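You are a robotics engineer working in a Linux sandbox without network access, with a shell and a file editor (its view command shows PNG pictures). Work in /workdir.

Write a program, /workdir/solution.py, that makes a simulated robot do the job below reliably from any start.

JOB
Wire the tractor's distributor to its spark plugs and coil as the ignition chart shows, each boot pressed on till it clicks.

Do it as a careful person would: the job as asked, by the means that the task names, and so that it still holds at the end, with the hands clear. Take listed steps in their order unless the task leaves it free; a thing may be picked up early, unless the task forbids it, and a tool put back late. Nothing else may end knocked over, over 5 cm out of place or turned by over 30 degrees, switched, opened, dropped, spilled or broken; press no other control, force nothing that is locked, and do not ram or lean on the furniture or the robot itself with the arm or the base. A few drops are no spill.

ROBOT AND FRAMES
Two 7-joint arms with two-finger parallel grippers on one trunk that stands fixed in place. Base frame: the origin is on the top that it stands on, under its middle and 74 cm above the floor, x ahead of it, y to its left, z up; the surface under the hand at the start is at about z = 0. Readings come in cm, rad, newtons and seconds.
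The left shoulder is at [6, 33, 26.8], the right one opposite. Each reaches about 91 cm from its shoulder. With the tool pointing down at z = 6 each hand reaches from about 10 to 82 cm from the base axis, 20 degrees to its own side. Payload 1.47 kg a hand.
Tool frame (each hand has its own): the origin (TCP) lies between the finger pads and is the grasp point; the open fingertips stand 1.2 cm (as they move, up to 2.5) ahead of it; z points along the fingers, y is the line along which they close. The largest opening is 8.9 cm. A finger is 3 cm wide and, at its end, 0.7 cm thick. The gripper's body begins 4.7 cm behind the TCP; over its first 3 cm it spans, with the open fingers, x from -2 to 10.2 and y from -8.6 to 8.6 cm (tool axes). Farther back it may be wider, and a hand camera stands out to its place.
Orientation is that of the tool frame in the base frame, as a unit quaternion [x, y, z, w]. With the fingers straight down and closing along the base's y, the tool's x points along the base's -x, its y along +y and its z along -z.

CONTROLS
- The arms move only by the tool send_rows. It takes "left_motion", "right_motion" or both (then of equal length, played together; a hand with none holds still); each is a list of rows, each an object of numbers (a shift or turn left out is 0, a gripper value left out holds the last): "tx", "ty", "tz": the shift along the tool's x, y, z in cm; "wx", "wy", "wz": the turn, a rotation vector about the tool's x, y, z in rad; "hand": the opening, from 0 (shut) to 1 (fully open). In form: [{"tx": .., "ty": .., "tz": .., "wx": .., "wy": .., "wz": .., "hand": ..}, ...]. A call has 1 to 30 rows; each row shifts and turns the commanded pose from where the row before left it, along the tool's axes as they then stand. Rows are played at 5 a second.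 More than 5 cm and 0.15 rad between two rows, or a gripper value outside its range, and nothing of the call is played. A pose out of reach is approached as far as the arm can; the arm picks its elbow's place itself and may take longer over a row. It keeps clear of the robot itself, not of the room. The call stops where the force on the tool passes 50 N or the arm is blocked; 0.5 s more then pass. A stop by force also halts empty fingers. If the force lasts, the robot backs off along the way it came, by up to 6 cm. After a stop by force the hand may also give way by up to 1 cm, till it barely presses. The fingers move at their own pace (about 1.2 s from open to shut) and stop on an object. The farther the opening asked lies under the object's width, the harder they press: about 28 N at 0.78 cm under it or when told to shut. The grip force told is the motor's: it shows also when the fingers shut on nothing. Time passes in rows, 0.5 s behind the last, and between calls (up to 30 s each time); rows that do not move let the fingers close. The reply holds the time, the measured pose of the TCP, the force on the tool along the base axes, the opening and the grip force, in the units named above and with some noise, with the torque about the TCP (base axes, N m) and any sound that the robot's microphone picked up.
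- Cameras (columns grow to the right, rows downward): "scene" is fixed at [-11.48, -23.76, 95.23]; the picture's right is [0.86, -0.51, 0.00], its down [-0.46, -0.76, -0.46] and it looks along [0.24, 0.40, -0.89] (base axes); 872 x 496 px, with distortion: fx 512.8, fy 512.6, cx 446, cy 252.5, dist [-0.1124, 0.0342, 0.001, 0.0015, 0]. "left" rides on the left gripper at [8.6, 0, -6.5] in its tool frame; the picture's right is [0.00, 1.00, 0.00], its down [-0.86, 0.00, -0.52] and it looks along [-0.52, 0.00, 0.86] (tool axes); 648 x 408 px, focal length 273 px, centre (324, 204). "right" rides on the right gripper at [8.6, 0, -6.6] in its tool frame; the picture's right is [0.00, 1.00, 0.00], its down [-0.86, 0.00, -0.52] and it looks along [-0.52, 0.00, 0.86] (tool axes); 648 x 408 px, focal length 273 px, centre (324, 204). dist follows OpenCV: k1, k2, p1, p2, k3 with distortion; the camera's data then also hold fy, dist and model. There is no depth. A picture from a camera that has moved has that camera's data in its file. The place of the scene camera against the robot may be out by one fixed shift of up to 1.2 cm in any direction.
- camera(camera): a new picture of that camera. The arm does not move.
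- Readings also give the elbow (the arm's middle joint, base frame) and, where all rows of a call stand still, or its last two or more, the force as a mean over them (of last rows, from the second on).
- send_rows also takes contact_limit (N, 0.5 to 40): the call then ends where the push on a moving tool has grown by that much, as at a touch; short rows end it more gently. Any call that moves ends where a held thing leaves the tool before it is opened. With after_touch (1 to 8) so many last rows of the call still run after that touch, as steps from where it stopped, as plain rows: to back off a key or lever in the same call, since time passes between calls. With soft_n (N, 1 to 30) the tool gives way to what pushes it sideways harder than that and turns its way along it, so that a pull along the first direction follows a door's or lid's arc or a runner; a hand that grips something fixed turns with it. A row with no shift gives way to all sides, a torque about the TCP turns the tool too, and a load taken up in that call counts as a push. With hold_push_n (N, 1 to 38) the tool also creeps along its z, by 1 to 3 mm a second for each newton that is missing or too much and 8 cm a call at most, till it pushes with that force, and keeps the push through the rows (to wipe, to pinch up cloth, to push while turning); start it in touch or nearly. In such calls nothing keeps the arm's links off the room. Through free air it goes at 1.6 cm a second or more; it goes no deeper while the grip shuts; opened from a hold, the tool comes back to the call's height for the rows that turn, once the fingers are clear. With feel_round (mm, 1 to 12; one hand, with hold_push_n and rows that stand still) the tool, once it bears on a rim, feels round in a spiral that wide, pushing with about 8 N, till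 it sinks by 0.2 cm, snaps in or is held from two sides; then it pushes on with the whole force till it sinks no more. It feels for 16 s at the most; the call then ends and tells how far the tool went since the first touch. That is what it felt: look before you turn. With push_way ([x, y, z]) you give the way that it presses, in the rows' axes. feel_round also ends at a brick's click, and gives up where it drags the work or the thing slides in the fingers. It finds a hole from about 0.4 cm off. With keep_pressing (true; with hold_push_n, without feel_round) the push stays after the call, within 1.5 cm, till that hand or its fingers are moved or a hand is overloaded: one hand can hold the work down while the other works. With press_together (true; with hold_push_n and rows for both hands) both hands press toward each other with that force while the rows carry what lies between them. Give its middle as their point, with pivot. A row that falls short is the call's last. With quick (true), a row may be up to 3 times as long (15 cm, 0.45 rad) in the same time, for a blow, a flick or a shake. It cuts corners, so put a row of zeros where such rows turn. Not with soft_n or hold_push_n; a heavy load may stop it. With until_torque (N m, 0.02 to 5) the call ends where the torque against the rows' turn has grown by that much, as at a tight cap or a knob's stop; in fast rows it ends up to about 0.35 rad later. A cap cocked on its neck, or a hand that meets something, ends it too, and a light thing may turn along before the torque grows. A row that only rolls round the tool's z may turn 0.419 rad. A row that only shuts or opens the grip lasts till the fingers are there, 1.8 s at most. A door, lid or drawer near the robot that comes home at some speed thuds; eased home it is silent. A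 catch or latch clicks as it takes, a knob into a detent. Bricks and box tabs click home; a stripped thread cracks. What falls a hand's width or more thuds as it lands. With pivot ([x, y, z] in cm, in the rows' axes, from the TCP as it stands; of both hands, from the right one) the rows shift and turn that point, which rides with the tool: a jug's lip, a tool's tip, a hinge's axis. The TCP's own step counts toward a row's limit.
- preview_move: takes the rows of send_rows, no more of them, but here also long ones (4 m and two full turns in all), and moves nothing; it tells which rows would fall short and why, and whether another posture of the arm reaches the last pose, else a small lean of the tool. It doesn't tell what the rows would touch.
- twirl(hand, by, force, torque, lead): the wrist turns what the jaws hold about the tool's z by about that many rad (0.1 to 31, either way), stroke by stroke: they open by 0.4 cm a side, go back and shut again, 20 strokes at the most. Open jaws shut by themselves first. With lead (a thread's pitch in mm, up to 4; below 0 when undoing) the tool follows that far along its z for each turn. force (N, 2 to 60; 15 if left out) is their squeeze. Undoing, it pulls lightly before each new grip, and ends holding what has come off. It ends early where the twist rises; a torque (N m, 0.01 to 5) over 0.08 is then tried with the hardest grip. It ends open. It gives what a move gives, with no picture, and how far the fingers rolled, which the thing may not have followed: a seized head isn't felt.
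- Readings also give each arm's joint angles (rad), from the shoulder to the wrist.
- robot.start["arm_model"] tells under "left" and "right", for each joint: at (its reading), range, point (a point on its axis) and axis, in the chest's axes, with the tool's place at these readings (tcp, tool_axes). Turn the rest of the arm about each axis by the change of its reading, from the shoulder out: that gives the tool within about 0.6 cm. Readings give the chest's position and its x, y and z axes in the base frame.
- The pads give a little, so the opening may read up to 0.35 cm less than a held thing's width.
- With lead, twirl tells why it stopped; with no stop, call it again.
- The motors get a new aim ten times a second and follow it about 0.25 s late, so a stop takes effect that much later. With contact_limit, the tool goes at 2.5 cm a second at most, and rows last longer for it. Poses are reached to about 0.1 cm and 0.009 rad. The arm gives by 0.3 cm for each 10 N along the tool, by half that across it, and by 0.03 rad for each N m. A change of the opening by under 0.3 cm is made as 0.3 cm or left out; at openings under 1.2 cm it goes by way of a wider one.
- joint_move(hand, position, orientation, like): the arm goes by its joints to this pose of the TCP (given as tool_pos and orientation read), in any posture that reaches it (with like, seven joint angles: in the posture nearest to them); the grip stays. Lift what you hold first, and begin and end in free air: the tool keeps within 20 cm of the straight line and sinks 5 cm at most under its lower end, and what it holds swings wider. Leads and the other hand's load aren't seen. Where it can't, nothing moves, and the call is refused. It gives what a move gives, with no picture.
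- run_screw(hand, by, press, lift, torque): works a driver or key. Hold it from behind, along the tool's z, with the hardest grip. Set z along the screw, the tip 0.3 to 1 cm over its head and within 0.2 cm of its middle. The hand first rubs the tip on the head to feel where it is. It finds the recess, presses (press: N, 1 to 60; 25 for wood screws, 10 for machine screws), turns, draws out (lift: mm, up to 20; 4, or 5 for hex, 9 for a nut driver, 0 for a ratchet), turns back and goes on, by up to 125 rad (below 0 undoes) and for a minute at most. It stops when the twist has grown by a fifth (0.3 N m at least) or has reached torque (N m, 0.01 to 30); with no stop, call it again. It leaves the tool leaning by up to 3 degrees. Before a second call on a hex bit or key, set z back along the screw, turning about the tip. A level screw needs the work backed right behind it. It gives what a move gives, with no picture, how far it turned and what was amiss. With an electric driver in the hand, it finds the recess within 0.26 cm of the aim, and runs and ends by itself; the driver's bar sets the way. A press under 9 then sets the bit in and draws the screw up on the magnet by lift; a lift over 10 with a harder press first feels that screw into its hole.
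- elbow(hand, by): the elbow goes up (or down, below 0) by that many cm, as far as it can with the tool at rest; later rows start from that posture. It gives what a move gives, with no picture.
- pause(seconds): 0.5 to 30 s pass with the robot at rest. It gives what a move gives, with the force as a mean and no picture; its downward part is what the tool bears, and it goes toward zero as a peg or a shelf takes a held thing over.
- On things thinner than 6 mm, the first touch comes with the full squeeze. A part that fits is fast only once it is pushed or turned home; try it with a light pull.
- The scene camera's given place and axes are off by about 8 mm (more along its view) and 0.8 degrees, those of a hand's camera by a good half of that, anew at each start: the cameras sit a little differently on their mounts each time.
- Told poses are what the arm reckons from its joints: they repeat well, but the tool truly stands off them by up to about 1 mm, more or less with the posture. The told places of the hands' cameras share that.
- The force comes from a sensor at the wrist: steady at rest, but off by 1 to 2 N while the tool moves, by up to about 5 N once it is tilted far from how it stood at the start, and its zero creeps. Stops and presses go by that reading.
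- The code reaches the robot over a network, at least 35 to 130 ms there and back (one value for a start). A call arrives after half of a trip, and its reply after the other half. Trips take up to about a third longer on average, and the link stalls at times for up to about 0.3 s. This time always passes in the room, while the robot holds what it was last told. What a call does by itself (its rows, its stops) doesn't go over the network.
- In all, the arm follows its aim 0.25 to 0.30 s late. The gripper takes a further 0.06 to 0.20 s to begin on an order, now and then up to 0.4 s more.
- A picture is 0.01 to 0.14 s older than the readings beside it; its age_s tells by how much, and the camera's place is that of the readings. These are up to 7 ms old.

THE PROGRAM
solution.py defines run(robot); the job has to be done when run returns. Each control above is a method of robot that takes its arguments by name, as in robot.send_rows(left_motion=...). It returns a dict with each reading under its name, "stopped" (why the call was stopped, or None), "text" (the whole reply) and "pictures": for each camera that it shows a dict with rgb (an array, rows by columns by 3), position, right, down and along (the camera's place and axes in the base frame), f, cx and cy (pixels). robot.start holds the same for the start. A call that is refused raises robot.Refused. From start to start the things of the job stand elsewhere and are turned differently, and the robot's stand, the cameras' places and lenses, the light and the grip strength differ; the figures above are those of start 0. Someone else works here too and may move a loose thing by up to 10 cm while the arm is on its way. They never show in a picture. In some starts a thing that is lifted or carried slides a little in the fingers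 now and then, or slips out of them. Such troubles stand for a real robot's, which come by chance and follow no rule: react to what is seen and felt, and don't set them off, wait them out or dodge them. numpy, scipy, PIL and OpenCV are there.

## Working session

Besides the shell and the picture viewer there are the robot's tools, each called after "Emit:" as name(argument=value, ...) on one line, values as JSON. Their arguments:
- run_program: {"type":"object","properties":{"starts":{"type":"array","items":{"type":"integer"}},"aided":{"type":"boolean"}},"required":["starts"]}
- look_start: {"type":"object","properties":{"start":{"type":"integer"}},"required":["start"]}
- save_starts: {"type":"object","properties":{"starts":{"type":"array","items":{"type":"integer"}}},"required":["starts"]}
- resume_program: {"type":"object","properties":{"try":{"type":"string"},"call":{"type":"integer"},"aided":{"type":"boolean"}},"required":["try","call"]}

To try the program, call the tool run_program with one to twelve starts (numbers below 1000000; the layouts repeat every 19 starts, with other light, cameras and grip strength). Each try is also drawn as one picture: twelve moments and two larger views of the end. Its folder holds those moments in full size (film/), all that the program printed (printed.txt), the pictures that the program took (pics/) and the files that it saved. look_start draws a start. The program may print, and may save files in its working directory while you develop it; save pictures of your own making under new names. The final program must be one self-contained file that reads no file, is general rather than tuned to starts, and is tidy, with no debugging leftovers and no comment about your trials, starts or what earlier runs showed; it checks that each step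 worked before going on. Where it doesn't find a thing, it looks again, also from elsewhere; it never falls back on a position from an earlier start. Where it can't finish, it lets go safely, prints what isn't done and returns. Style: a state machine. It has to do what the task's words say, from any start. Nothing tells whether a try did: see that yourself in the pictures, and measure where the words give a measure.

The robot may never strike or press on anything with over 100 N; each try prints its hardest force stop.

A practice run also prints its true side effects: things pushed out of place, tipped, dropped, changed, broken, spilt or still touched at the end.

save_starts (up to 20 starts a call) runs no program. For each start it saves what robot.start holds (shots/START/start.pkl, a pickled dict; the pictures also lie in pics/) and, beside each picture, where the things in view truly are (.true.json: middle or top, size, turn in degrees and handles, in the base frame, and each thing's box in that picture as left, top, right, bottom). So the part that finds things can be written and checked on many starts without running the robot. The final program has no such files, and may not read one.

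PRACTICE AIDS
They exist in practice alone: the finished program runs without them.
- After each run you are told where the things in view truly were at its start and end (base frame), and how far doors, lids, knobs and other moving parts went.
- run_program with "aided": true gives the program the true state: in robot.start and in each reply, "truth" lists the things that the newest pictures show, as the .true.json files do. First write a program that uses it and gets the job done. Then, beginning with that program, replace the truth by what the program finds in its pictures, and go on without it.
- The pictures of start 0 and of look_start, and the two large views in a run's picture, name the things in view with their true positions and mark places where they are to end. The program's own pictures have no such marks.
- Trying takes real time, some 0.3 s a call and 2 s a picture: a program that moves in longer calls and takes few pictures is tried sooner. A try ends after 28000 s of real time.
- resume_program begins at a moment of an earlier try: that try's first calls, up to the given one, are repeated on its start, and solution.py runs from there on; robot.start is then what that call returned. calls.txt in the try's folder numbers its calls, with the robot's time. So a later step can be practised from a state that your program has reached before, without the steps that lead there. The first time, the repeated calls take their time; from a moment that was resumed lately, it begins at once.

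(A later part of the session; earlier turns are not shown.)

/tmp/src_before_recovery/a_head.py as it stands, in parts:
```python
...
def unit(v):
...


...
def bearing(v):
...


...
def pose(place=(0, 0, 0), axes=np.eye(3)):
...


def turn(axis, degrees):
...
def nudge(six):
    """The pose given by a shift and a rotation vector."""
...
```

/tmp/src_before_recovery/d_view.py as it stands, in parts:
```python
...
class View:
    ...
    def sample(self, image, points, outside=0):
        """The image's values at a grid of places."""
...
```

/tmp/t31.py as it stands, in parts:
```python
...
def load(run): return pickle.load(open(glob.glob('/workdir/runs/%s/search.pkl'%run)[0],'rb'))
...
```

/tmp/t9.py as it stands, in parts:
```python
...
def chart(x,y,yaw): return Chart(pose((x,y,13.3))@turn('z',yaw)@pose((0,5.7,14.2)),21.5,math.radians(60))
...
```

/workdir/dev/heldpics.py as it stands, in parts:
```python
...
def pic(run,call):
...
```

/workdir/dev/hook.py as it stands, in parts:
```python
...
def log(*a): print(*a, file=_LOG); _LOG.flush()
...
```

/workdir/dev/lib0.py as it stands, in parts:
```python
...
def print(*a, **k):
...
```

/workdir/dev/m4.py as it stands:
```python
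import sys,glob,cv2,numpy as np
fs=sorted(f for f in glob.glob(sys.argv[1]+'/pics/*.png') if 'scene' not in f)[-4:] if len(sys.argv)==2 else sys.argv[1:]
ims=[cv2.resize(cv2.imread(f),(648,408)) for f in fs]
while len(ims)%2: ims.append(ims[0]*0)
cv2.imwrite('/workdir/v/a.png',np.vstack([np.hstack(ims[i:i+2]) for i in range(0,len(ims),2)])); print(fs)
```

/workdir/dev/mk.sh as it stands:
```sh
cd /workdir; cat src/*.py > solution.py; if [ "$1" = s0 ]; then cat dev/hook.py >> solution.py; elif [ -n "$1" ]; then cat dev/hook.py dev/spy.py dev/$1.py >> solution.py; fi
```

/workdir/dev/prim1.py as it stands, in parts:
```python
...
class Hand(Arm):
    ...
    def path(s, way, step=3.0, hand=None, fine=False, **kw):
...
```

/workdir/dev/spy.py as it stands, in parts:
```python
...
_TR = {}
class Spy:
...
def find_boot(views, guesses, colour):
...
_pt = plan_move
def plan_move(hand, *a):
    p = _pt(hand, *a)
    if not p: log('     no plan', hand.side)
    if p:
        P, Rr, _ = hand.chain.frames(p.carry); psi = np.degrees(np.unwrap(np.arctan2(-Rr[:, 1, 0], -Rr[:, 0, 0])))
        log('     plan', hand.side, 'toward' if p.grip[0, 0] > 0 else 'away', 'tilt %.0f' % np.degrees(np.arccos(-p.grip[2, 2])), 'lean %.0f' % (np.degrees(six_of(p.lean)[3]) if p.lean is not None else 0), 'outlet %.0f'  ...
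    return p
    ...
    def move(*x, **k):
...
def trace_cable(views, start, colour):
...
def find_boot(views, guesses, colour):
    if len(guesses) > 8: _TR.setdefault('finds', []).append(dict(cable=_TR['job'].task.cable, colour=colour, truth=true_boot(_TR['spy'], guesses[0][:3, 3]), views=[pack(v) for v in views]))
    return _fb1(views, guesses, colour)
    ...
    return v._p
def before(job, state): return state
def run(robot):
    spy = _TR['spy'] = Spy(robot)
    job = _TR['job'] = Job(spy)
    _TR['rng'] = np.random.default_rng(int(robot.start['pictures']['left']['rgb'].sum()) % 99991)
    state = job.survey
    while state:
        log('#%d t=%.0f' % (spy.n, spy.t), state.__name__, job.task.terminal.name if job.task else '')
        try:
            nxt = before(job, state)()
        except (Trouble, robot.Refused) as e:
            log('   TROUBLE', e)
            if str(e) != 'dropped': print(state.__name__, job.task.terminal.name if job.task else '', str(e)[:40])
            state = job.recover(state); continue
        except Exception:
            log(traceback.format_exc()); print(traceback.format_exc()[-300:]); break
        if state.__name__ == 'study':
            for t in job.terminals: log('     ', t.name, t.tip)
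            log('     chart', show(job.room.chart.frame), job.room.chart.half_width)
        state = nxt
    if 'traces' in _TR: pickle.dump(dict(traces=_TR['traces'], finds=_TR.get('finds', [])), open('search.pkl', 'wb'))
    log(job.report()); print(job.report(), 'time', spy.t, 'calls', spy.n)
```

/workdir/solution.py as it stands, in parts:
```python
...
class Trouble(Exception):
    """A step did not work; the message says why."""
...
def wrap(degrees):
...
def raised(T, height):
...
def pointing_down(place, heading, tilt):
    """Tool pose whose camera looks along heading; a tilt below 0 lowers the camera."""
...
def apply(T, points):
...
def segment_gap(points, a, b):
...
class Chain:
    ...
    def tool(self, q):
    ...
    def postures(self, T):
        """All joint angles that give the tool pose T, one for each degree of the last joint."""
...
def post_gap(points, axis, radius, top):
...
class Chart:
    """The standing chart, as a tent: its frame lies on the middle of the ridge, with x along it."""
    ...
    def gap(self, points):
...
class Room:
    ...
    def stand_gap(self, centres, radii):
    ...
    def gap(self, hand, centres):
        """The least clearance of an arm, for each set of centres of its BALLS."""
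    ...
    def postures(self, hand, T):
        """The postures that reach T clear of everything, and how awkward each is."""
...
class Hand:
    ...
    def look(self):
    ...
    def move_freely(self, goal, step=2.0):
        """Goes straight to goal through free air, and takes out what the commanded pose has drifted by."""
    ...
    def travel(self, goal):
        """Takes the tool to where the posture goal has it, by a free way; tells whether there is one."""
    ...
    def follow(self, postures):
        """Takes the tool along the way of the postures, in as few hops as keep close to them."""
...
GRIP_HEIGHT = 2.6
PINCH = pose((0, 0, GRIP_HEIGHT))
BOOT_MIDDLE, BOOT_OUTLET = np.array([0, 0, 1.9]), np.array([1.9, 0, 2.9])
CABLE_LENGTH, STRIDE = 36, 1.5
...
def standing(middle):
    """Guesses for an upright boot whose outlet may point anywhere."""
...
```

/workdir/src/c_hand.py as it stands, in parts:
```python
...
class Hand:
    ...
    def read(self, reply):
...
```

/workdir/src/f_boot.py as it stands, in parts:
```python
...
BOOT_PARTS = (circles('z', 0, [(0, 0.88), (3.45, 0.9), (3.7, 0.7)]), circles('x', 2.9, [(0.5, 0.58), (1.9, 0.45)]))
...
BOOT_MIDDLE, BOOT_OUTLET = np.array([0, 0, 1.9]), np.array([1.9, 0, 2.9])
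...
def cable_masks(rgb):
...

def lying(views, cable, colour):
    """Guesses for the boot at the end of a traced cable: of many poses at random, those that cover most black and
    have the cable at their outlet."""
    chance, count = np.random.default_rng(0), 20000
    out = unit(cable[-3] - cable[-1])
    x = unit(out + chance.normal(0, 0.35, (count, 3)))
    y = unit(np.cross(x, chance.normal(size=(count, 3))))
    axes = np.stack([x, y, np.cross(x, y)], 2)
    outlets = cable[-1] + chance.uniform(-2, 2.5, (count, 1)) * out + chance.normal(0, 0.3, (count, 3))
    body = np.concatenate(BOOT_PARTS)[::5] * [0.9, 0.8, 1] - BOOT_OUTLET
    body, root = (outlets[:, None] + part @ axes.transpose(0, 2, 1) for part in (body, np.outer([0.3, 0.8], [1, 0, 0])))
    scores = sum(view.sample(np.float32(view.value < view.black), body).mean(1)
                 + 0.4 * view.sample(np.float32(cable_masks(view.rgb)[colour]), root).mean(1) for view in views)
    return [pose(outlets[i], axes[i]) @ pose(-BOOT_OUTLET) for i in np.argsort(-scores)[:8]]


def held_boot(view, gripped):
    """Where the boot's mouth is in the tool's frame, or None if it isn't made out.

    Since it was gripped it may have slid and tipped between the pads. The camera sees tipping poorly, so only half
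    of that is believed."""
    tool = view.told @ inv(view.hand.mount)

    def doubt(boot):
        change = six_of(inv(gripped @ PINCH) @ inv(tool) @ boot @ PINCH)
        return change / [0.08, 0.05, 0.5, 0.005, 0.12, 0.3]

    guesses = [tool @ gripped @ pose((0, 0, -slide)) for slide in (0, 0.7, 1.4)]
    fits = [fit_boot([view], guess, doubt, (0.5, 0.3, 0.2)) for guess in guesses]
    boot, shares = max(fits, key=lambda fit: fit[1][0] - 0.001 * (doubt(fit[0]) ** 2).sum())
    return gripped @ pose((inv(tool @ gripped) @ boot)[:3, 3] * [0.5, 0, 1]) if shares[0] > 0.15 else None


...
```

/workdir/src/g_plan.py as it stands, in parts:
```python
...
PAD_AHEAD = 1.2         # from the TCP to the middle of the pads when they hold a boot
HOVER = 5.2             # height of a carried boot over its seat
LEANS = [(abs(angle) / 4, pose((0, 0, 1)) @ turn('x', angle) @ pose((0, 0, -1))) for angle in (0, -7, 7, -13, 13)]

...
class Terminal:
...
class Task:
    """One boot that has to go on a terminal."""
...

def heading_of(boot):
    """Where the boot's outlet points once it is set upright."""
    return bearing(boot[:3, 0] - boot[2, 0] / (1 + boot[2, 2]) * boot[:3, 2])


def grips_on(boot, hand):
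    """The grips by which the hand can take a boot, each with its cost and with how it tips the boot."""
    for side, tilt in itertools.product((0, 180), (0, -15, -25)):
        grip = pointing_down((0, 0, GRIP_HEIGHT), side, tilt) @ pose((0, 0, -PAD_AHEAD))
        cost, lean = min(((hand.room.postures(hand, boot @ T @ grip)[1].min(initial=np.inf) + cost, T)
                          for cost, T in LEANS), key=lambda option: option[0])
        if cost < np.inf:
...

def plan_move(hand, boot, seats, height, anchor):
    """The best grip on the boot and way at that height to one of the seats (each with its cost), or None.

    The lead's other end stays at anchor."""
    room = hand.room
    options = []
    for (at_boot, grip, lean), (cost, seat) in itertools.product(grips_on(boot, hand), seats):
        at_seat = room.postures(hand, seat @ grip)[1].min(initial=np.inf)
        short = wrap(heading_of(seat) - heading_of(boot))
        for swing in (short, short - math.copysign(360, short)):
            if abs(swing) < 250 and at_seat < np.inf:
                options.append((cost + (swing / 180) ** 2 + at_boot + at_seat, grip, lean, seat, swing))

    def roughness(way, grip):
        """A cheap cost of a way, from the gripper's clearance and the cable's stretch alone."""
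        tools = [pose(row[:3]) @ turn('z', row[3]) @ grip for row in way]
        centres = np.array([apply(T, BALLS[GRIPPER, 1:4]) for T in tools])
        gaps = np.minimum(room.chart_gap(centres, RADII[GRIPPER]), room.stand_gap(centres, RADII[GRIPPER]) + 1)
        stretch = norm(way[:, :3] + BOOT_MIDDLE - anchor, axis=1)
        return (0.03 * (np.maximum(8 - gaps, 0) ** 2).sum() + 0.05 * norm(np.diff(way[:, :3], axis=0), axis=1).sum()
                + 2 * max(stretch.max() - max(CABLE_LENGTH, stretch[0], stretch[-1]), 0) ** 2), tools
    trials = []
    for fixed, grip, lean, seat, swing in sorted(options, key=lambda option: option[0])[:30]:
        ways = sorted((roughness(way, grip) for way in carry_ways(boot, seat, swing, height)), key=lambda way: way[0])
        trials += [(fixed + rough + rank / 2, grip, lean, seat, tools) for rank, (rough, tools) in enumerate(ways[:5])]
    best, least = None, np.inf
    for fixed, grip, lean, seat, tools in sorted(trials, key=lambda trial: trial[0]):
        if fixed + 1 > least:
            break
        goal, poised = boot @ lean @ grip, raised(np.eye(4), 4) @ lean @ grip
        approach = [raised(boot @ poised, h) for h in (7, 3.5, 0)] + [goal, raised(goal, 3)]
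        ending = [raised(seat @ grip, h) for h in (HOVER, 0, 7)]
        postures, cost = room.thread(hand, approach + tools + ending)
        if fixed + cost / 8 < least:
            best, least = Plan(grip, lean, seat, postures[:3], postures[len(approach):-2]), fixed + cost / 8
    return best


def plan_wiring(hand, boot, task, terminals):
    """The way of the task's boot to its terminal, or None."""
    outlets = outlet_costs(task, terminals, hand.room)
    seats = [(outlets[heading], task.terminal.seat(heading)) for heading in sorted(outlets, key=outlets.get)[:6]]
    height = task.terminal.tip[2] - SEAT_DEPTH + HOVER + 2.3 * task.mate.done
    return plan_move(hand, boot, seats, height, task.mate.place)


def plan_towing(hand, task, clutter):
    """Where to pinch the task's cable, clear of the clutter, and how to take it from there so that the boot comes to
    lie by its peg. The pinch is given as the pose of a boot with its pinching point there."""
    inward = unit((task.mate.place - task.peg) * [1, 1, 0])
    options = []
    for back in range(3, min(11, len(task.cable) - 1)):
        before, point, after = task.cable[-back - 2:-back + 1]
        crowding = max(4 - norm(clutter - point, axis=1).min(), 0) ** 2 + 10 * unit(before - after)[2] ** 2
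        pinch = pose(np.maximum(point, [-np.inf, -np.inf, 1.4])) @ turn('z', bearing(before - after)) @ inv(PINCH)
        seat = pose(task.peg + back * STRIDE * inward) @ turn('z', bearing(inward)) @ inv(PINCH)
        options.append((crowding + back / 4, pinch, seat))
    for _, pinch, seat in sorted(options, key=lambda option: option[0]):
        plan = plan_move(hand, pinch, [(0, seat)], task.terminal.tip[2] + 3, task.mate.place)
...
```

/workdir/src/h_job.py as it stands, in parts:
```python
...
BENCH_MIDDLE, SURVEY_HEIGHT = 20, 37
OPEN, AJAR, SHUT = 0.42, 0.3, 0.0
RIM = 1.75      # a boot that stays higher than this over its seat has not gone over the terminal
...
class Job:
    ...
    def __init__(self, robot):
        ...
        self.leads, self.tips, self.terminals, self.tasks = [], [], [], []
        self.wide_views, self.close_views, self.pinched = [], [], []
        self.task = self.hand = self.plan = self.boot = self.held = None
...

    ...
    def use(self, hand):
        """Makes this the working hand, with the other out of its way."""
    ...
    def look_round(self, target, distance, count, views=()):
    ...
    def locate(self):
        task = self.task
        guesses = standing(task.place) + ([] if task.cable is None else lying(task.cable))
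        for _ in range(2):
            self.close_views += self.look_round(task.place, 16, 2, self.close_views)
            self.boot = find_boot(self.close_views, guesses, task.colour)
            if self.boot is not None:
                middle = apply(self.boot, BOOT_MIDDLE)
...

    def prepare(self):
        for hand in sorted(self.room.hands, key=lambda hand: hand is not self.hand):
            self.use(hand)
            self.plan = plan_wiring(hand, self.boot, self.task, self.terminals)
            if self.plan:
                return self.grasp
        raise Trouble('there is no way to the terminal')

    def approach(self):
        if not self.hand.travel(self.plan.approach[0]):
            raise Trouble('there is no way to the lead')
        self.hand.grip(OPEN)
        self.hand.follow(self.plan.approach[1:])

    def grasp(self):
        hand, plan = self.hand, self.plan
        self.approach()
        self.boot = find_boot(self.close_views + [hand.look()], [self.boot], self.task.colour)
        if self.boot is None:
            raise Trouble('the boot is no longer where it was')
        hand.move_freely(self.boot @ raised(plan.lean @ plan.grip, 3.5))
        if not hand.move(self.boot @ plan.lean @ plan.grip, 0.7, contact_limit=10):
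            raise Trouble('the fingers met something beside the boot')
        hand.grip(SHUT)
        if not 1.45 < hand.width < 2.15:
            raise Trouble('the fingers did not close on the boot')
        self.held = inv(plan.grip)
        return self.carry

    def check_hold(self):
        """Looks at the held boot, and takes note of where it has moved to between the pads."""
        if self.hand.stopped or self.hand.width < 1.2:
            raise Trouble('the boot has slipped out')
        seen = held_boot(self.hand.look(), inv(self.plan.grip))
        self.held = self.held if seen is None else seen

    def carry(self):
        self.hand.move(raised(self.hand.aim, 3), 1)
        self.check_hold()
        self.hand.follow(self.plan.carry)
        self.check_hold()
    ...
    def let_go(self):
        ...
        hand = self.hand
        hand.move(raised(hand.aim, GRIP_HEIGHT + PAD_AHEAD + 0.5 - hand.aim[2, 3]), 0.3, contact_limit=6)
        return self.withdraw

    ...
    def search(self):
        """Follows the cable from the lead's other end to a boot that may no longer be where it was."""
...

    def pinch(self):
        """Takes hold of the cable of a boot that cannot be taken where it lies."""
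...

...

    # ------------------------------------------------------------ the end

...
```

```bash
cd /workdir && python3 - <<'E'
p='src/f_boot.py'; s=open(p).read()
a=s.index("def lying(views"); b=s.index("def held_boot")
s=s[:a]+'''def lying(views, cable, colour):
    """Guesses for the boot at the end of a traced cable: for each roll round the cable, the pose thereabouts that
    covers most black and has the cable at its outlet."""
    out = unit(cable[-3] - cable[-1])
    along = pose(cable[-1]) @ turn('z', bearing(out)) @ turn('y', -math.degrees(math.asin(out[2])))
    jitter = np.array([nudge(six) for six in np.random.default_rng(0).normal(0, [1.3, 0.3, 0.3, 0.2, 0.35, 0.35], (4000, 6))])
    parts = np.concatenate(BOOT_PARTS)[::5] * [0.9, 0.8, 1], BOOT_OUTLET + np.outer([0.3, 0.8], [1, 0, 0])
    masks = [(np.float32(view.value < view.black), np.float32(cable_masks(view.rgb)[colour])) for view in views]
    guesses = []
    for roll in range(0, 360, 30):
        boots = along @ turn('x', roll) @ jitter @ pose(-BOOT_OUTLET)
        body, root = (boots[:, None, :3, 3] + part @ boots[:, :3, :3].transpose(0, 2, 1) for part in parts)
        scores = sum(view.sample(black, body).mean(1) + 0.4 * view.sample(coloured, root).mean(1)
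                     for view, (black, coloured) in zip(views, masks))
        guesses.append(boots[scores.argmax()])
    return guesses


'''+s[b:]
open(p,'w').write(s)
E
python3 /tmp/t35.py 035_start75 035_start76 035_start77 035_start78 | awk '{print $1,$2,$3,$(NF-7),$(NF-6),$(NF-5),$(NF-4),$(NF-3),$(NF-2),$(NF-1),$NF}' | paste - - 
```

```text
75 plug 4 1.9] t4 | 4 views 0.12 t3 0s	75 plug 4 2.7] t0 | 4 views 0.11 t1 0s
75 tower 3 2.1] t33 | 4 views 0.14 t33 0s	75 tower 2 17. 8.9] t60 | 4 views None 0s
75 tower 2 1.4] t96 | 4 views 0.09 t95 0s	75 tower 2 1.3] t90 | 4 views 0.14 t91 0s
75 tower 1 2.8] t17 | 4 views 0.20 t17 0s	75 he coil 2.7] t0 | 3 views 0.05 t0 0s
75 plug 4 2.7] t0 | 4 views 0.04 t0 0s	75 tower 2 1.3] t90 | 4 views 0.08 t90 0s
75 tower 2 1.3] t90 | 4 views 0.16 t90 0s	76 plug 4 2.7] t0 | 4 views 0.08 t0 0s
76 plug 3 ] t33 | 4 views 0.14 t32 0s	76 tower 2 2.9] t24 | 4 views 0.12 t23 0s
76 tower 2 2.7] t28 | 4 views 0.06 t28 0s	76 plug 1 4.9] t36 | 3 views 0.15 t36 0s
76 e tower 2.2] t26 | 4 views 0.17 t26 0s	76 plug 1 1.9] t4 | 4 views 0.14 t5 0s
76 plug 1 1.9] t4 | 4 views 0.15 t4 0s	77 tower 4 2.7] t22 | 4 views 0.10 t22 0s
77 tower 3 2.1] t31 | 4 views 0.13 t31 0s	77 e tower 2.2] t25 | 4 views 0.05 t25 0s
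77 e tower 2.9] t22 | 4 views 0.12 t21 0s	78 tower 3 2.1] t30 | 4 views 0.17 t30 0s
78 tower 2 1.4] t80 | 4 views 0.14 t81 0s	78 tower 2 1.4] t82 | 4 views 0.13 t82 0s
78 he coil 2.7] t0 | 4 views 0.16 t0 0s	78 tower 2 1.3] t90 | 4 views 0.09 t89 0s
78 tower 2 1.3] t90 | 4 views 0.10 t90 0s	
```

```bash
cd /workdir && grep -A6 "grasp the centre" runs/035_start77/log.txt | sed -n 8,16p | cut -c1-200; python3 - <<'E'
import sys,re,os; sys.path.insert(0,'dev')
from heldpics import pic
def calls(run,pat): 
    L=open('runs/%s/log.txt'%run).read().split('\n'); return [int(re.search(r'#(\d+)',L[i-1])[1]) for i,l in enumerate(L) if pat in l and 'TROUBLE' in l]
a=calls('035_start77','met something'); b=calls('035_start76','met something'); c=calls('035_start75','met something'); print(a,b,c)
os.system('python3 dev/m4.py '+' '.join([pic('035_start77',a[0]),pic('035_start76',b[0]),pic('035_start75',c[0]),pic('035_start78',341)]))
E
```

```text
--
#513 t=698 grasp the centre tower
     find_boot 5 ('[ 36.06 -11.71   0.42] yaw 157 lean [  5. -23.]', array([ 35.76, -12.28,   2.28]), 'true', ([35.7, -12.3, 2.2], 155.0, 25))
   #522 send_rows touch heard None
   TROUBLE the fingers met something beside the boot
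#522 t=713 withdraw the centre tower
#529 t=724 choose the centre tower
#529 t=724 search the centre tower
--
['/workdir/runs/035_start77/pics/570_right.png', '/workdir/runs/035_start76/pics/861_left.png', '/workdir/runs/035_start75/pics/180_right.png', '/workdir/runs/035_start78/pics/378_left.png']
[522, 584] [902] [630, 662, 722, 1136]
```

View /workdir/v/a.png

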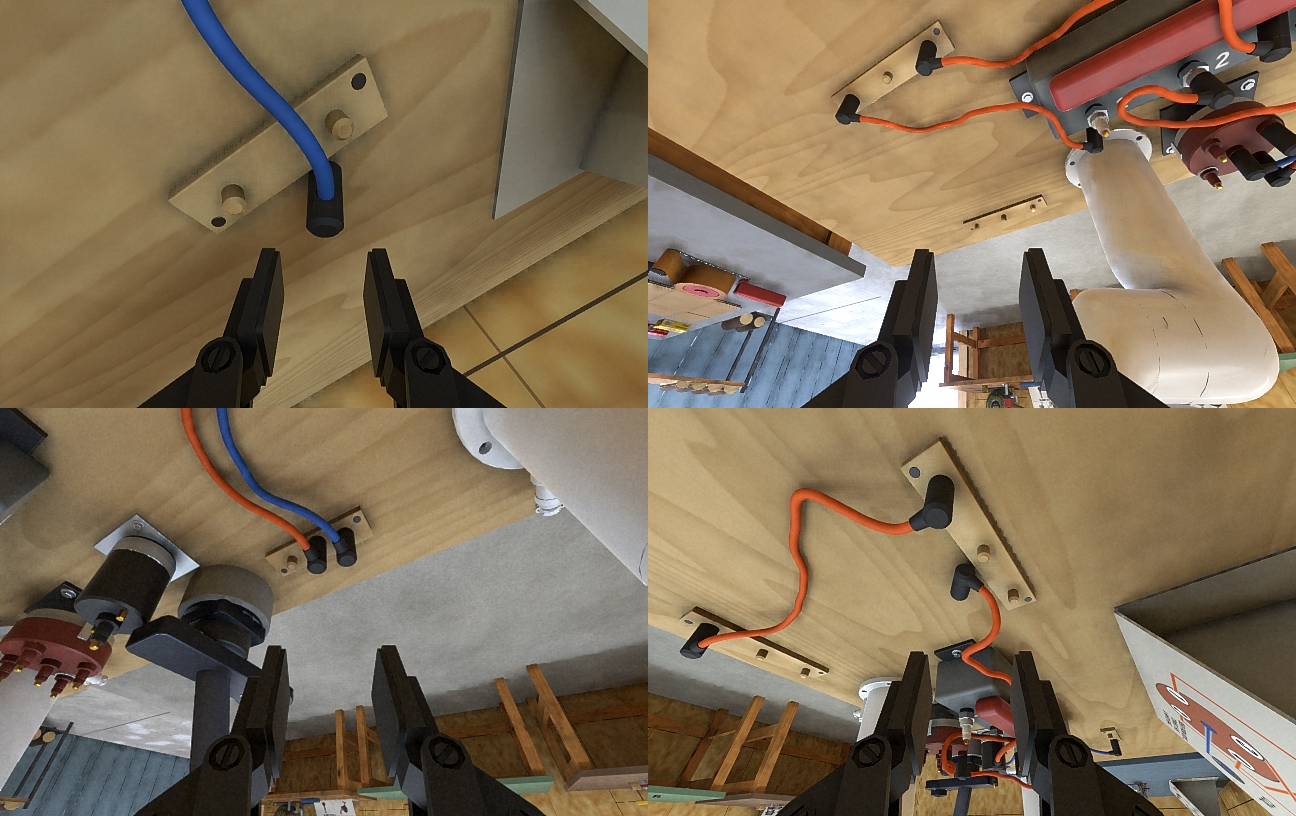

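```bash
cd /workdir && python3 - <<'E'
p='src/g_plan.py'; s=open(p).read()
a=s.index("def heading_of(boot)"); b=s.index("def plan_move")
s=s[:a]+'''def heading_of(boot):
    """Where the boot's outlet points once it is set upright."""
    return bearing(boot[:3, 0] - boot[2, 0] / (1 + boot[2, 2]) * boot[:3, 2])


def poised(tool, height):
    """The tool drawn up by that much along the faces of its pads."""
    return pose(height * unit([0, 0, 1] - tool[2, 1] * tool[:3, 1])) @ tool


'''+s[b:]
s=s.replace('''def plan_move(hand, boot, seats, height, anchor):
    """The best grip on the boot and way at that height to one of the seats (each with its cost), or None.

    The lead's other end stays at anchor."""
    room = hand.room
    options = []
    for (at_boot, grip, lean), (cost, seat) in itertools.product(grips_on(boot, hand), seats):
        at_seat = room.postures(hand, seat @ grip)[1].min(initial=np.inf)
        short = wrap(heading_of(seat) - heading_of(boot))
        for swing in (short, short - math.copysign(360, short)):
            if abs(swing) < 250 and at_seat < np.inf:
                options.append((cost + (swing / 180) ** 2 + at_boot + at_seat, grip, lean, seat, swing))
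''','''def plan_move(hand, boot, grips, seats, height, anchor):
    """The best of the grips, and way at that height to one of the seats, or None. Grips and seats come with their
    costs; the lead's other end stays at anchor."""
    room = hand.room

    def awkwardness(tool):
        return room.postures(hand, tool)[1].min(initial=np.inf)

    options = []
    for grip_cost, grip in grips:
        at_boot, lean = min(((awkwardness(boot @ T @ grip) + cost, T) for cost, T in LEANS), key=lambda lean: lean[0])
        for seat_cost, seat in seats:
            fixed = grip_cost + at_boot + seat_cost + awkwardness(seat @ grip)
            short = wrap(heading_of(seat) - heading_of(boot))
            options += [(fixed + (swing / 180) ** 2, grip, lean, seat, swing)
                        for swing in (short, short - math.copysign(360, short)) if abs(swing) < 250 and fixed < np.inf]
''')
s=s.replace('''        goal, poised = boot @ lean @ grip, raised(np.eye(4), 4) @ lean @ grip
        approach = [raised(boot @ poised, h) for h in (7, 3.5, 0)] + [goal, raised(goal, 3)]
''','''        goal = boot @ lean @ grip
        approach = [raised(poised(goal, 4), h) for h in (7, 3.5, 0)] + [goal, raised(goal, 3)]
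''')
s=s.replace("return plan_move(hand, boot, seats, height, task.mate.place)","return plan_move(hand, boot, GRIPS, seats, height, task.mate.place)")
s=s.replace('''LEANS = [''','''GRIPS = [(side / 360 - tilt / 8, pointing_down((0, 0, GRIP_HEIGHT), side, tilt) @ pose((0, 0, -PAD_AHEAD)))
         for side in (0, 180) for tilt in (0, -15, -25)]
# For a boot on its side: round the body below the outlet, slanting so that it can be stood up.
SIDE_GRIPS = [(slant / 20, pointing_down((0, 0, 1.4), side, slant) @ pose((0, 0, -1.7)))
              for side in (-90, 90) for slant in (55, 65, 75)]
LEANS = [''')
a=s.index("def plan_towing")
s=s[:a]+'''def clearings(task, clutter, room):
    """Upright poses for the task's boot on the bench near its peg, each with a cost for how crowded it is."""
    anchor = task.mate.place * [1, 1, 0]
    heading, reach = bearing(anchor - task.peg), norm((anchor - task.peg)[:2])
    seats = []
    for off, short in itertools.product((0, -8, 8, -16, 16), (0, 4)):
        seat = pose(anchor) @ turn('z', heading + off) @ pose((short - reach, 0, 0))
        middle = apply(seat, BOOT_MIDDLE)
        gaps = [norm((clutter - middle)[:, :2], axis=1).min(), room.chart.gap(middle) - 3, room.stand_gap(middle[None], 3)]
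        seats.append((max(6 - min(gaps), 0) ** 2 + abs(off) / 8 + short / 4, seat))
    return sorted(seats, key=lambda seat: seat[0])[:3]


def plan_towing(hand, task, clutter, height):
    """Where to pinch the task's cable, and how to take it from there so that the boot comes to lie in a clearing.
    The pinch is given as the pose of a boot that is gripped there."""
    options = []
    for back in range(3, 13):
        before, point, after = task.cable[-back - 2:-back + 1]
        pinch = pose(np.maximum(point, [-np.inf, -np.inf, 1.4])) @ turn('z', bearing(before - after)) @ inv(PINCH)
        gaps = [segment_gap(clutter[:, :2], *apply(pinch, [(0, -1.5, 0), (0, 1.5, 0)])[:, :2]).min()]
        gaps += [post_gap(point, axis, radius, top - 5) for axis, radius, top in hand.room.posts]
        options.append((3 * max(2.5 - min(gaps), 0) ** 2 + 10 * unit(before - after)[2] ** 2 + back / 4, back, pinch))
    for _, back, pinch in sorted(options, key=lambda option: option[0]):
        seats = [(cost, seat @ pose((back * STRIDE, 0, 0))) for cost, seat in clearings(task, clutter, hand.room)]
        plan = plan_move(hand, pinch, GRIPS, seats, height, task.mate.place)
        if plan:
            return pinch, plan
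    return None, None


'''
open(p,'w').write(s)

p='src/h_job.py'; s=open(p).read()
s=s.replace("OPEN, AJAR, SHUT = 0.42, 0.3, 0.0","OPEN, AJAR, NARROW, SHUT = 0.42, 0.3, 0.26, 0.0")
s=s.replace("lying(task.cable))\n        for _ in range(2):\n            self.close_views += self.look_round(task.place, 16, 2, self.close_views)\n",
 "XX")
s=s.replace("        guesses = standing(task.place) + ([] if task.cable is None else XX","""        for _ in range(2):
            self.close_views += self.look_round(task.place, 16, 2, self.close_views)
            guesses = standing(task.place) if task.cable is None else lying(self.close_views, task.cable, task.colour)
""")
a=s.index("    def prepare(self):"); b=s.index("    def check_hold")
s=s[:a]+'''    def prepare(self):
        """Plans the boot's way to its terminal; one that lies on its side is first stood up on the bench."""
        task = self.task
        self.fallen = abs(self.boot[2, 1]) > 0.8
        for hand in sorted(self.room.hands, key=lambda hand: hand is not self.hand):
            self.use(hand)
            if self.fallen:
                seats = clearings(task, self.clutter(), self.room)
                self.plan = plan_move(hand, self.boot, SIDE_GRIPS, seats, 6, task.mate.place)
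            else:
                self.plan = plan_wiring(hand, self.boot, task, self.terminals)
            if self.plan:
                return self.grasp
        raise Trouble('there is no way for the boot')

    def approach(self, opening):
        if not self.hand.travel(self.plan.approach[0]):
            raise Trouble('there is no way to the lead')
        self.hand.grip(opening)
        self.hand.follow(self.plan.approach[1:])

    def grasp(self):
        hand, plan, task = self.hand, self.plan, self.task
        self.approach(OPEN)
        self.boot = find_boot(self.close_views + [hand.look()], [self.boot], task.colour)
        if self.boot is None:
            raise Trouble('the boot is no longer where it was')
        goal = self.boot @ plan.lean @ plan.grip
        hand.move_freely(poised(goal, 3.5))
        if any(1.5 < norm((spot - task.place)[:2]) < 4 for other in self.tasks for spot in (other.peg, other.place)):
            hand.grip(NARROW)
        if not hand.move(goal, 0.7, contact_limit=10):
            raise Trouble('the fingers met something beside the boot')
        hand.grip(SHUT)
        if not 1.45 < hand.width < 2.15:
            raise Trouble('the fingers did not close on the boot')
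        self.held = inv(plan.grip)
        return self.tow if self.fallen else self.carry

'''+s[b:]
a=s.index("    def pinch(self):"); b=s.index("    # ------------------------------------------------------------ the end")
s=s[:a]+'''    def clutter(self):
        """Points on what stands or lies about, and where the present lead has given trouble."""
        points = [spot for task in self.tasks for spot in (task.peg, task.place, task.terminal.tip)] + self.snags
        for other in self.tasks[::2]:
            if other not in (self.task, self.task.mate):
                points += list(trace_cable(self.wide_views + self.close_views, other.place, other.colour))
        return np.array(points)

    def pinch(self):
        """Takes hold of the cable of a boot that cannot be taken where it lies."""
        hand = self.hand
        pinch, self.plan = plan_towing(hand, self.task, self.clutter(), self.room.floor - 3)
        if not self.plan:
            raise Trouble('there is no way to tow the lead')
        self.snags.append(apply(pinch, PINCH[:3, 3]))
        self.approach(AJAR)
        if not hand.move(pinch @ self.plan.lean @ self.plan.grip, 0.3, contact_limit=6):
            hand.move(raised(hand.aim, 0.3))
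        hand.grip(SHUT)
        if not 0.3 < hand.width < 0.95:
            raise Trouble('the fingers did not close on the cable')
        return self.tow

    def tow(self):
        self.task.place, self.task.awkward = self.task.peg, False
        self.task.setbacks += self.fallen
        self.hand.move(raised(self.hand.aim, 3), 1)
        self.hand.follow(self.plan.carry)
        return self.let_go

'''+s[b:]
s=s.replace("self.wide_views, self.close_views, self.pinched = [], [], []","self.wide_views, self.close_views, self.snags, self.fallen = [], [], [], False")
s=s.replace('''        hand.move(raised(hand.aim, GRIP_HEIGHT + PAD_AHEAD + 0.5 - hand.aim[2, 3]), 0.3, contact_limit=6)''','''        hand.move(raised(hand.aim, self.plan.grip[2, 3] + 0.1 - hand.aim[2, 3]), 0.3, contact_limit=6)''')
open(p,'w').write(s)

p='dev/spy.py'; s=open(p).read()
s=s.replace("if len(guesses) > 8:","if len(guesses) > 9:")
s=s.replace("        try:\n            nxt = before","""        if state == job.choose:
            _TR.setdefault('dumps', {})[spy.n] = pickle.dumps(dict(tips=job.tips, chart=vars(job.room.chart), posts=job.room.posts, floor=job.room.floor, corrections=[h.correction for h in job.room.hands],
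                tasks=[dict(vars(t), mate=None, terminal=dict(vars(t.terminal))) for t in job.tasks]))
        try:
            nxt = before""")
s=s.replace("    if 'traces' in _TR:","    pickle.dump(_TR.get('dumps'), open('dumps.pkl', 'wb'))\n    if 'traces' in _TR:")
s=s.replace("    state = job.survey\n","    state = begin(job)\n").replace("def before(job, state): return state\n","def before(job, state): return state\ndef begin(job): return job.survey\ndef early(robot): pass\n").replace("def run(robot):\n","def run(robot):\n    early(robot)\n")
open(p,'w').write(s)
open('dev/mkres.py','w').write('''"""builds a solution that resumes run at a choose: args run call [only this terminal] [awkward]"""
import sys,glob,pickle,re,os,base64,numpy as np
for f in sorted(glob.glob('/workdir/src/*.py')): exec(open(f).read())
d=glob.glob('/workdir/runs/'+sys.argv[1])[0]; call=int(sys.argv[2]); only=sys.argv[3] if len(sys.argv)>3 else None
if os.path.exists(d+'/dumps.pkl'):
    dumps=pickle.load(open(d+'/dumps.pkl','rb')); assert call in dumps,sorted(dumps); blob=dumps[call]
else:
    L=open(d+'/log.txt').read(); num=lambda s: np.array([float(x) for x in s.split()])
    terms=[(m[0],num(m[1])) for m in re.findall(r'\\n      ((?:plug|tower|the)[a-z0-9 ]*?) \\[(.*?)\\]',L)]
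    m=re.search(r'chart \\[(.*?)\\] yaw (\\S+) lean \\[.*?\\] (\\S+)',L); chart=dict(frame=pose(num(m[1]))@turn('z',float(m[2])),half_width=float(m[3]),slope=math.radians(60))
    cor={v['side']:v['correction'] for t in pickle.load(open(d+'/search.pkl','rb'))['traces'] for v in t['views']}
    done={}; out=None
    for l in L.split('\\n'):
        m=re.match(r'#(\\d+) t=\\d+ (\\w+) (.*)',l)
        if m and int(m[1])>call: break
        if m and m[2]=='release': done[m[3]]=out
        m=re.search(r'outlet (\\S+)',l)
        if m: out=float(m[1])
    tasks=[]
    for k,(n,tip) in enumerate(terms):
        peg=np.array([33. if k%2 else 2.,[-10,47,53,59,-16][k//2],2.7]); seat=Terminal(n,tip).seat(done[n]) if n in done else None
        tasks.append(dict(colour='blue' if k>7 else 'orange',terminal=dict(name=n,tip=tip,boot=seat),peg=peg,place=peg if seat is None else apply(seat,BOOT_MIDDLE),setbacks=int(n==only)))
    T=[t[1] for t in terms]
    blob=pickle.dumps(dict(tips=T,chart=chart,floor=16.4,posts=[(t,7,t[2]-0.5) for t in T[0:8:2]]+[(T[9],5,T[9][2]+1.8),(T[8],2.5,T[8][2]+1.8)],corrections=[cor.get(s,np.eye(4)) for s in('left','right')],tasks=tasks))
open('/workdir/dev/res.py','w').write("""import base64
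early = prime
def begin(job):
    d = pickle.loads(base64.b64decode(%r)); only = %r
    job.tips, job.room.chart, job.room.posts, job.room.floor = d['tips'], Chart(**d['chart']), d['posts'], d['floor']
    for h, c in zip(job.room.hands, d['corrections']): h.correction = c
    job.tasks = [Task(**dict(t, terminal=Terminal(**t['terminal']))) for t in d['tasks']]; job.terminals = [t.terminal for t in job.tasks]
    for k, t in enumerate(job.tasks): t.mate = job.tasks[k ^ 1]
    if only:
        for t in job.tasks:
            if t.terminal.name == only: t.setbacks = max(1, min(t.setbacks, 1))
            elif not t.done and t.mate.terminal.name != only: t.setbacks = 99
    return job.choose
def before(job, state):
    if %r and any(t.done and t.terminal.name == %r for t in job.tasks): return lambda: None
    if state == job.inspect: return lambda: None
    return state
"""%(base64.b64encode(blob).decode(),only,bool(only),only))
os.system('sh /workdir/dev/mk.sh res')
''')
E
sed -n '/def locate/,/def prepare/p' src/h_job.py; grep "choose tower 2" runs/035_start78/log.txt | head -3; python3 dev/mkres.py 035_start78 318 "tower 2" && python3 -c "import ast;ast.parse(open('solution.py').read())"
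```

```text
    def locate(self):
        task = self.task
        for _ in range(2):
            self.close_views += self.look_round(task.place, 16, 2, self.close_views)
            guesses = standing(task.place) if task.cable is None else lying(self.close_views, task.cable, task.colour)
            self.boot = find_boot(self.close_views, guesses, task.colour)
            if self.boot is not None:
                middle = apply(self.boot, BOOT_MIDDLE)
                if all(norm(middle - other.place) > 1.5 for other in self.tasks if other is not task):
                    task.place = middle
                    return self.prepare
        raise Trouble('the boot is not made out')

    def prepare(self):
#318 t=438 choose tower 2
#341 t=466 choose tower 2
#369 t=512 choose tower 2
```

Emit:
resume_program(try="035_start78", call=318, aided=true)

```text
start 78: the program ran to its end; ended at 945 s after 348 calls; force stops 1, the hardest at 69 N; side effects: none; picture: runs/036_start78/film.png
truly, at the start (base frame, cm): orange ignition lead middle [17.5, 59.0, 1.5]; orange lead boot middle [2.0, 59.0, 2.7], turned 0.0 degrees; orange lead boot middle [33.0, 59.0, 2.7], turned 180.0 degrees; orange ignition lead middle [17.5, 53.0, 1.5]; orange lead boot middle [2.0, 53.0, 2.7], turned 0.0 degrees; orange lead boot middle [33.0, 53.0, 2.7], turned 180.0 degrees; orange ignition lead middle [17.5, 47.0, 1.5]; orange lead boot middle [2.0, 47.0, 2.7], turned 0.0 degrees; orange lead boot middle [33.0, 47.0, 2.7], turned 180.0 degrees; orange ignition lead middle [17.5, -10.0, 1.5]; orange lead boot middle [2.0, -10.0, 2.7], turned 0.0 degrees; orange lead boot middle [33.0, -10.0, 2.7], turned -180.0 degrees; blue ignition lead middle [17.5,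 -16.0, 1.5]; blue lead boot middle [2.0, -16.0, 2.7], turned 0.0 degrees; blue lead boot middle [33.0, -16.0, 2.7], turned -180.0 degrees; ignition chart middle [52.4, 18.1, 13.3], turned -86.0 degrees
truly, at the end (base frame, cm): orange ignition lead middle [17.5, 59.0, 1.5]; orange lead boot middle [2.0, 59.0, 2.7], turned 0.0 degrees; orange lead boot middle [33.0, 59.0, 2.7], turned 179.0 degrees; orange ignition lead middle [25.7, 38.6, 7.0]; orange lead boot middle [20.4, 25.0, 9.9], turned 63.0 degrees; orange lead boot middle [25.5, 50.9, 1.3], turned -18.0 degrees; orange ignition lead middle [19.1, 26.1, 9.8]; orange lead boot middle [20.4, 16.0, 9.9], turned 68.0 degrees; orange lead boot middle [9.9, 23.1, 9.7], turned 61.0 degrees; orange ignition lead middle [21.6, 8.8, 10.8]; orange lead boot middle [20.5, 6.1, 10.0], turned -52.0 degrees; orange lead boot middle [9.7, 16.9, 9.7], turned -78.0 degrees; blue ignition lead middle [17.5, -16.0, 1.5]; blue lead boot middle [2.0, -16.0, 2.7], turned 0.0 degrees; blue lead boot middle [33.0, -16.0, 2.7], turned -180.0 degrees
prepare tower 2 there is no way for the boot
prepare tower 2 there is no way for the boot
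carry tower 2 the left arm was stopped on its way
grasp tower 2 the fingers met something beside the boo
prepare tower 2 there is no way for the boot
grasp tower 2 the fingers met something beside the boo
prepare tower 2 there is no way for the boot
Not done: there is no boot on tower 2, plug 1, tower 1, the coil, the centre tower. time 945.4 calls 345
```

```bash
cd /workdir && grep -v "withdraw\|choose\|let_go" runs/036_start78/log.txt | sed 's/from \[.*\] to/to/' | cut -c1-175 | head -80
```

```text
#0 t=0 search tower 2
     trace 4 n 24 to [32.08 50.5   2.07] true ([30.5, 50.6, 1.4], -48.0, 80)
     trace 6 n 24 to [31.76 50.69  1.39] true ([30.5, 50.6, 1.4], -48.0, 80)
#13 t=454 locate tower 2
     find_boot 4 ('[28.99 49.43  0.92] yaw -49 lean [38. 42.]', array([30.51, 50.52,  1.53]), 'true', ([30.5, 50.6, 1.4], -48.0, 80))
#18 t=459 prepare tower 2
     no plan left
     no plan right
   TROUBLE there is no way for the boot
#23 t=466 search tower 2
     trace 4 n 24 to [32.05 50.97  1.74] true ([30.5, 50.6, 1.4], -48.0, 80)
     trace 6 n 24 to [31.56 51.64  1.27] true ([30.5, 50.6, 1.4], -48.0, 80)
#36 t=482 pinch tower 2
     trace 6 n 22 to [-1.36  6.42 -0.2 ] true ([9.7, 16.9, 9.7], -78.0, 1)
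     trace 6 n 24 to [ 7.69 26.11  6.4 ] true ([9.9, 23.1, 9.7], 61.0, 3)
     trace 6 n 24 to [31.79 57.58  5.  ] true ([33.0, 59.0, 2.7], 179.0, 0)
     trace 6 n 24 to [21.05 11.09 15.98] true ([20.5, 6.1, 10.0], -52.0, 1)
     plan left away tilt 0 lean 0 outlet -98 psi -142..-98 mid [23. 47. 16.]
#44 t=499 tow tower 2
#55 t=518 search tower 2
     trace 4 n 24 to [24.55 52.1   1.75] true ([23.5, 51.0, 1.2], -6.0, 89)
     trace 6 n 24 to [24.63 52.    1.18] true ([23.5, 51.0, 1.2], -6.0, 89)
#68 t=533 locate tower 2
     find_boot 4 ('[22.89 49.11  0.95] yaw -7 lean [ 6. 57.]', array([23.49, 50.95,  1.28]), 'true', ([23.5, 51.0, 1.2], -6.0, 89))
#76 t=544 prepare tower 2
     trace 8 n 15 to [ 8.52 13.8   9.57] true ([9.7, 16.9, 9.7], -78.0, 1)
     trace 8 n 24 to [24.31 47.79  5.47] true ([23.5, 51.0, 1.2], -6.0, 89)
     trace 8 n 23 to [31.34 58.76  4.1 ] true ([33.0, 59.0, 2.7], 179.0, 0)
     trace 8 n 4 to [  7.8  -12.42   2.93] true ([2.0, -16.0, 2.7], 0.0, 0)
     no plan left
     trace 8 n 15 to [ 8.52 13.8   9.57] true ([9.7, 16.9, 9.7], -78.0, 1)
     trace 8 n 24 to [24.31 47.79  5.47] true ([23.5, 51.0, 1.2], -6.0, 89)
     trace 8 n 23 to [31.34 58.76  4.1 ] true ([33.0, 59.0, 2.7], 179.0, 0)
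     trace 8 n 4 to [  7.8  -12.42   2.93] true ([2.0, -16.0, 2.7], 0.0, 0)
     no plan right
   TROUBLE there is no way for the boot
#80 t=554 search tower 2
     trace 4 n 24 to [24.11 52.87  0.45] true ([23.5, 51.0, 1.2], -6.0, 89)
     trace 6 n 24 to [24.64 51.95  1.48] true ([23.5, 51.0, 1.2], -6.0, 89)
#93 t=571 pinch tower 2
     trace 6 n 24 to [20.3  28.7   8.58] true ([20.4, 25.0, 9.9], 64.0, 1)
     trace 6 n 24 to [24.68 48.09  5.77] true ([23.5, 51.0, 1.2], -6.0, 89)
     trace 6 n 24 to [31.36 57.93  4.76] true ([33.0, 59.0, 2.7], 179.0, 0)
     trace 6 n 23 to [18.96  5.48 16.4 ] true ([20.5, 6.1, 10.0], -52.0, 1)
     plan left away tilt 0 lean 0 outlet -130 psi -100..-130 mid [34. 47. 17.]
#100 t=587 tow tower 2
   #106 send_rows touch heard None
#110 t=604 search tower 2
     trace 4 n 24 to [39.07 48.4   1.85] true ([37.2, 48.9, 1.6], -69.0, 77)
     trace 6 n 24 to [38.69 48.19  2.41] true ([37.2, 48.9, 1.6], -69.0, 77)
#123 t=619 locate tower 2
     find_boot 4 ('[35.56 48.12  0.95] yaw -69 lean [48. 29.]', array([37.28, 48.72,  1.68]), 'true', ([37.2, 48.9, 1.6], -69.0, 77))
#129 t=626 prepare tower 2
     plan left toward tilt 25 lean 13 outlet -30 psi 82..150 mid [20. 25. 19.]
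#129 t=626 grasp tower 2
     find_boot 5 ('[35.56 48.12  0.95] yaw -69 lean [48. 29.]', array([37.28, 48.72,  1.68]), 'true', ([37.2, 48.9, 1.6], -69.0, 77))
#137 t=640 carry tower 2
     held change [-0.3   0.   -0.09] centre [37.   48.8   4.68] true ([36.8, 49.0, 4.4], -63.0, 71)
   #140 joint_move stopped (left hand): the force on the tool passed its limit at 69 N (the readings are from heard None
   TROUBLE the left arm was stopped on its way
#140 t=643 put_back tower 2
#150 t=660 search tower 2
     trace 4 n 24 to [39.17 48.26  2.74] true ([37.7, 48.5, 1.8], -71.0, 72)
     trace 6 n 24 to [38.93 48.21  2.47] true ([37.7, 48.5, 1.8], -71.0, 72)
#163 t=674 locate tower 2
     find_boot 4 ('[36.15 47.67  0.92] yaw -70 lean [43. 33.]', array([37.71, 48.41,  1.85]), 'true', ([37.7, 48.5, 1.8], -71.0, 72))
#169 t=682 prepare tower 2
     plan left toward tilt 25 lean 7 outlet -30 psi 82..150 mid [20. 25. 19.]
#169 t=682 grasp tower 2
     find_boot 5 ('[36.16 47.67  0.92] yaw -70 lean [43. 33.]', array([37.72, 48.42,  1.86]), 'true', ([37.7, 48.5, 1.8], -71.0, 72))
   #176 send_rows touch heard None
   TROUBLE the fingers met something beside the boot
#180 t=702 search tower 2
     trace 4 n 24 to [38.81 48.92  2.06] true ([37.7, 48.5, 1.8], -71.0, 72)
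     trace 6 n 24 to [38.91 48.07  2.74] true ([37.7, 48.5, 1.8], -71.0, 72)
#193 t=718 pinch tower 2
     trace 6 n 24 to [23.55 23.93  3.56] true ([20.4, 25.0, 9.9], 64.0, 1)
     trace 6 n 24 to [35.9  45.4   6.48] true ([37.7, 48.5, 1.8], -71.0, 72)
     trace 6 n 24 to [31.55 58.15  4.67] true ([33.0, 59.0, 2.7], 179.0, 0)
     trace 6 n 23 to [21.19  8.54 16.64] true ([20.5, 6.1, 10.0], -52.0, 1)
```

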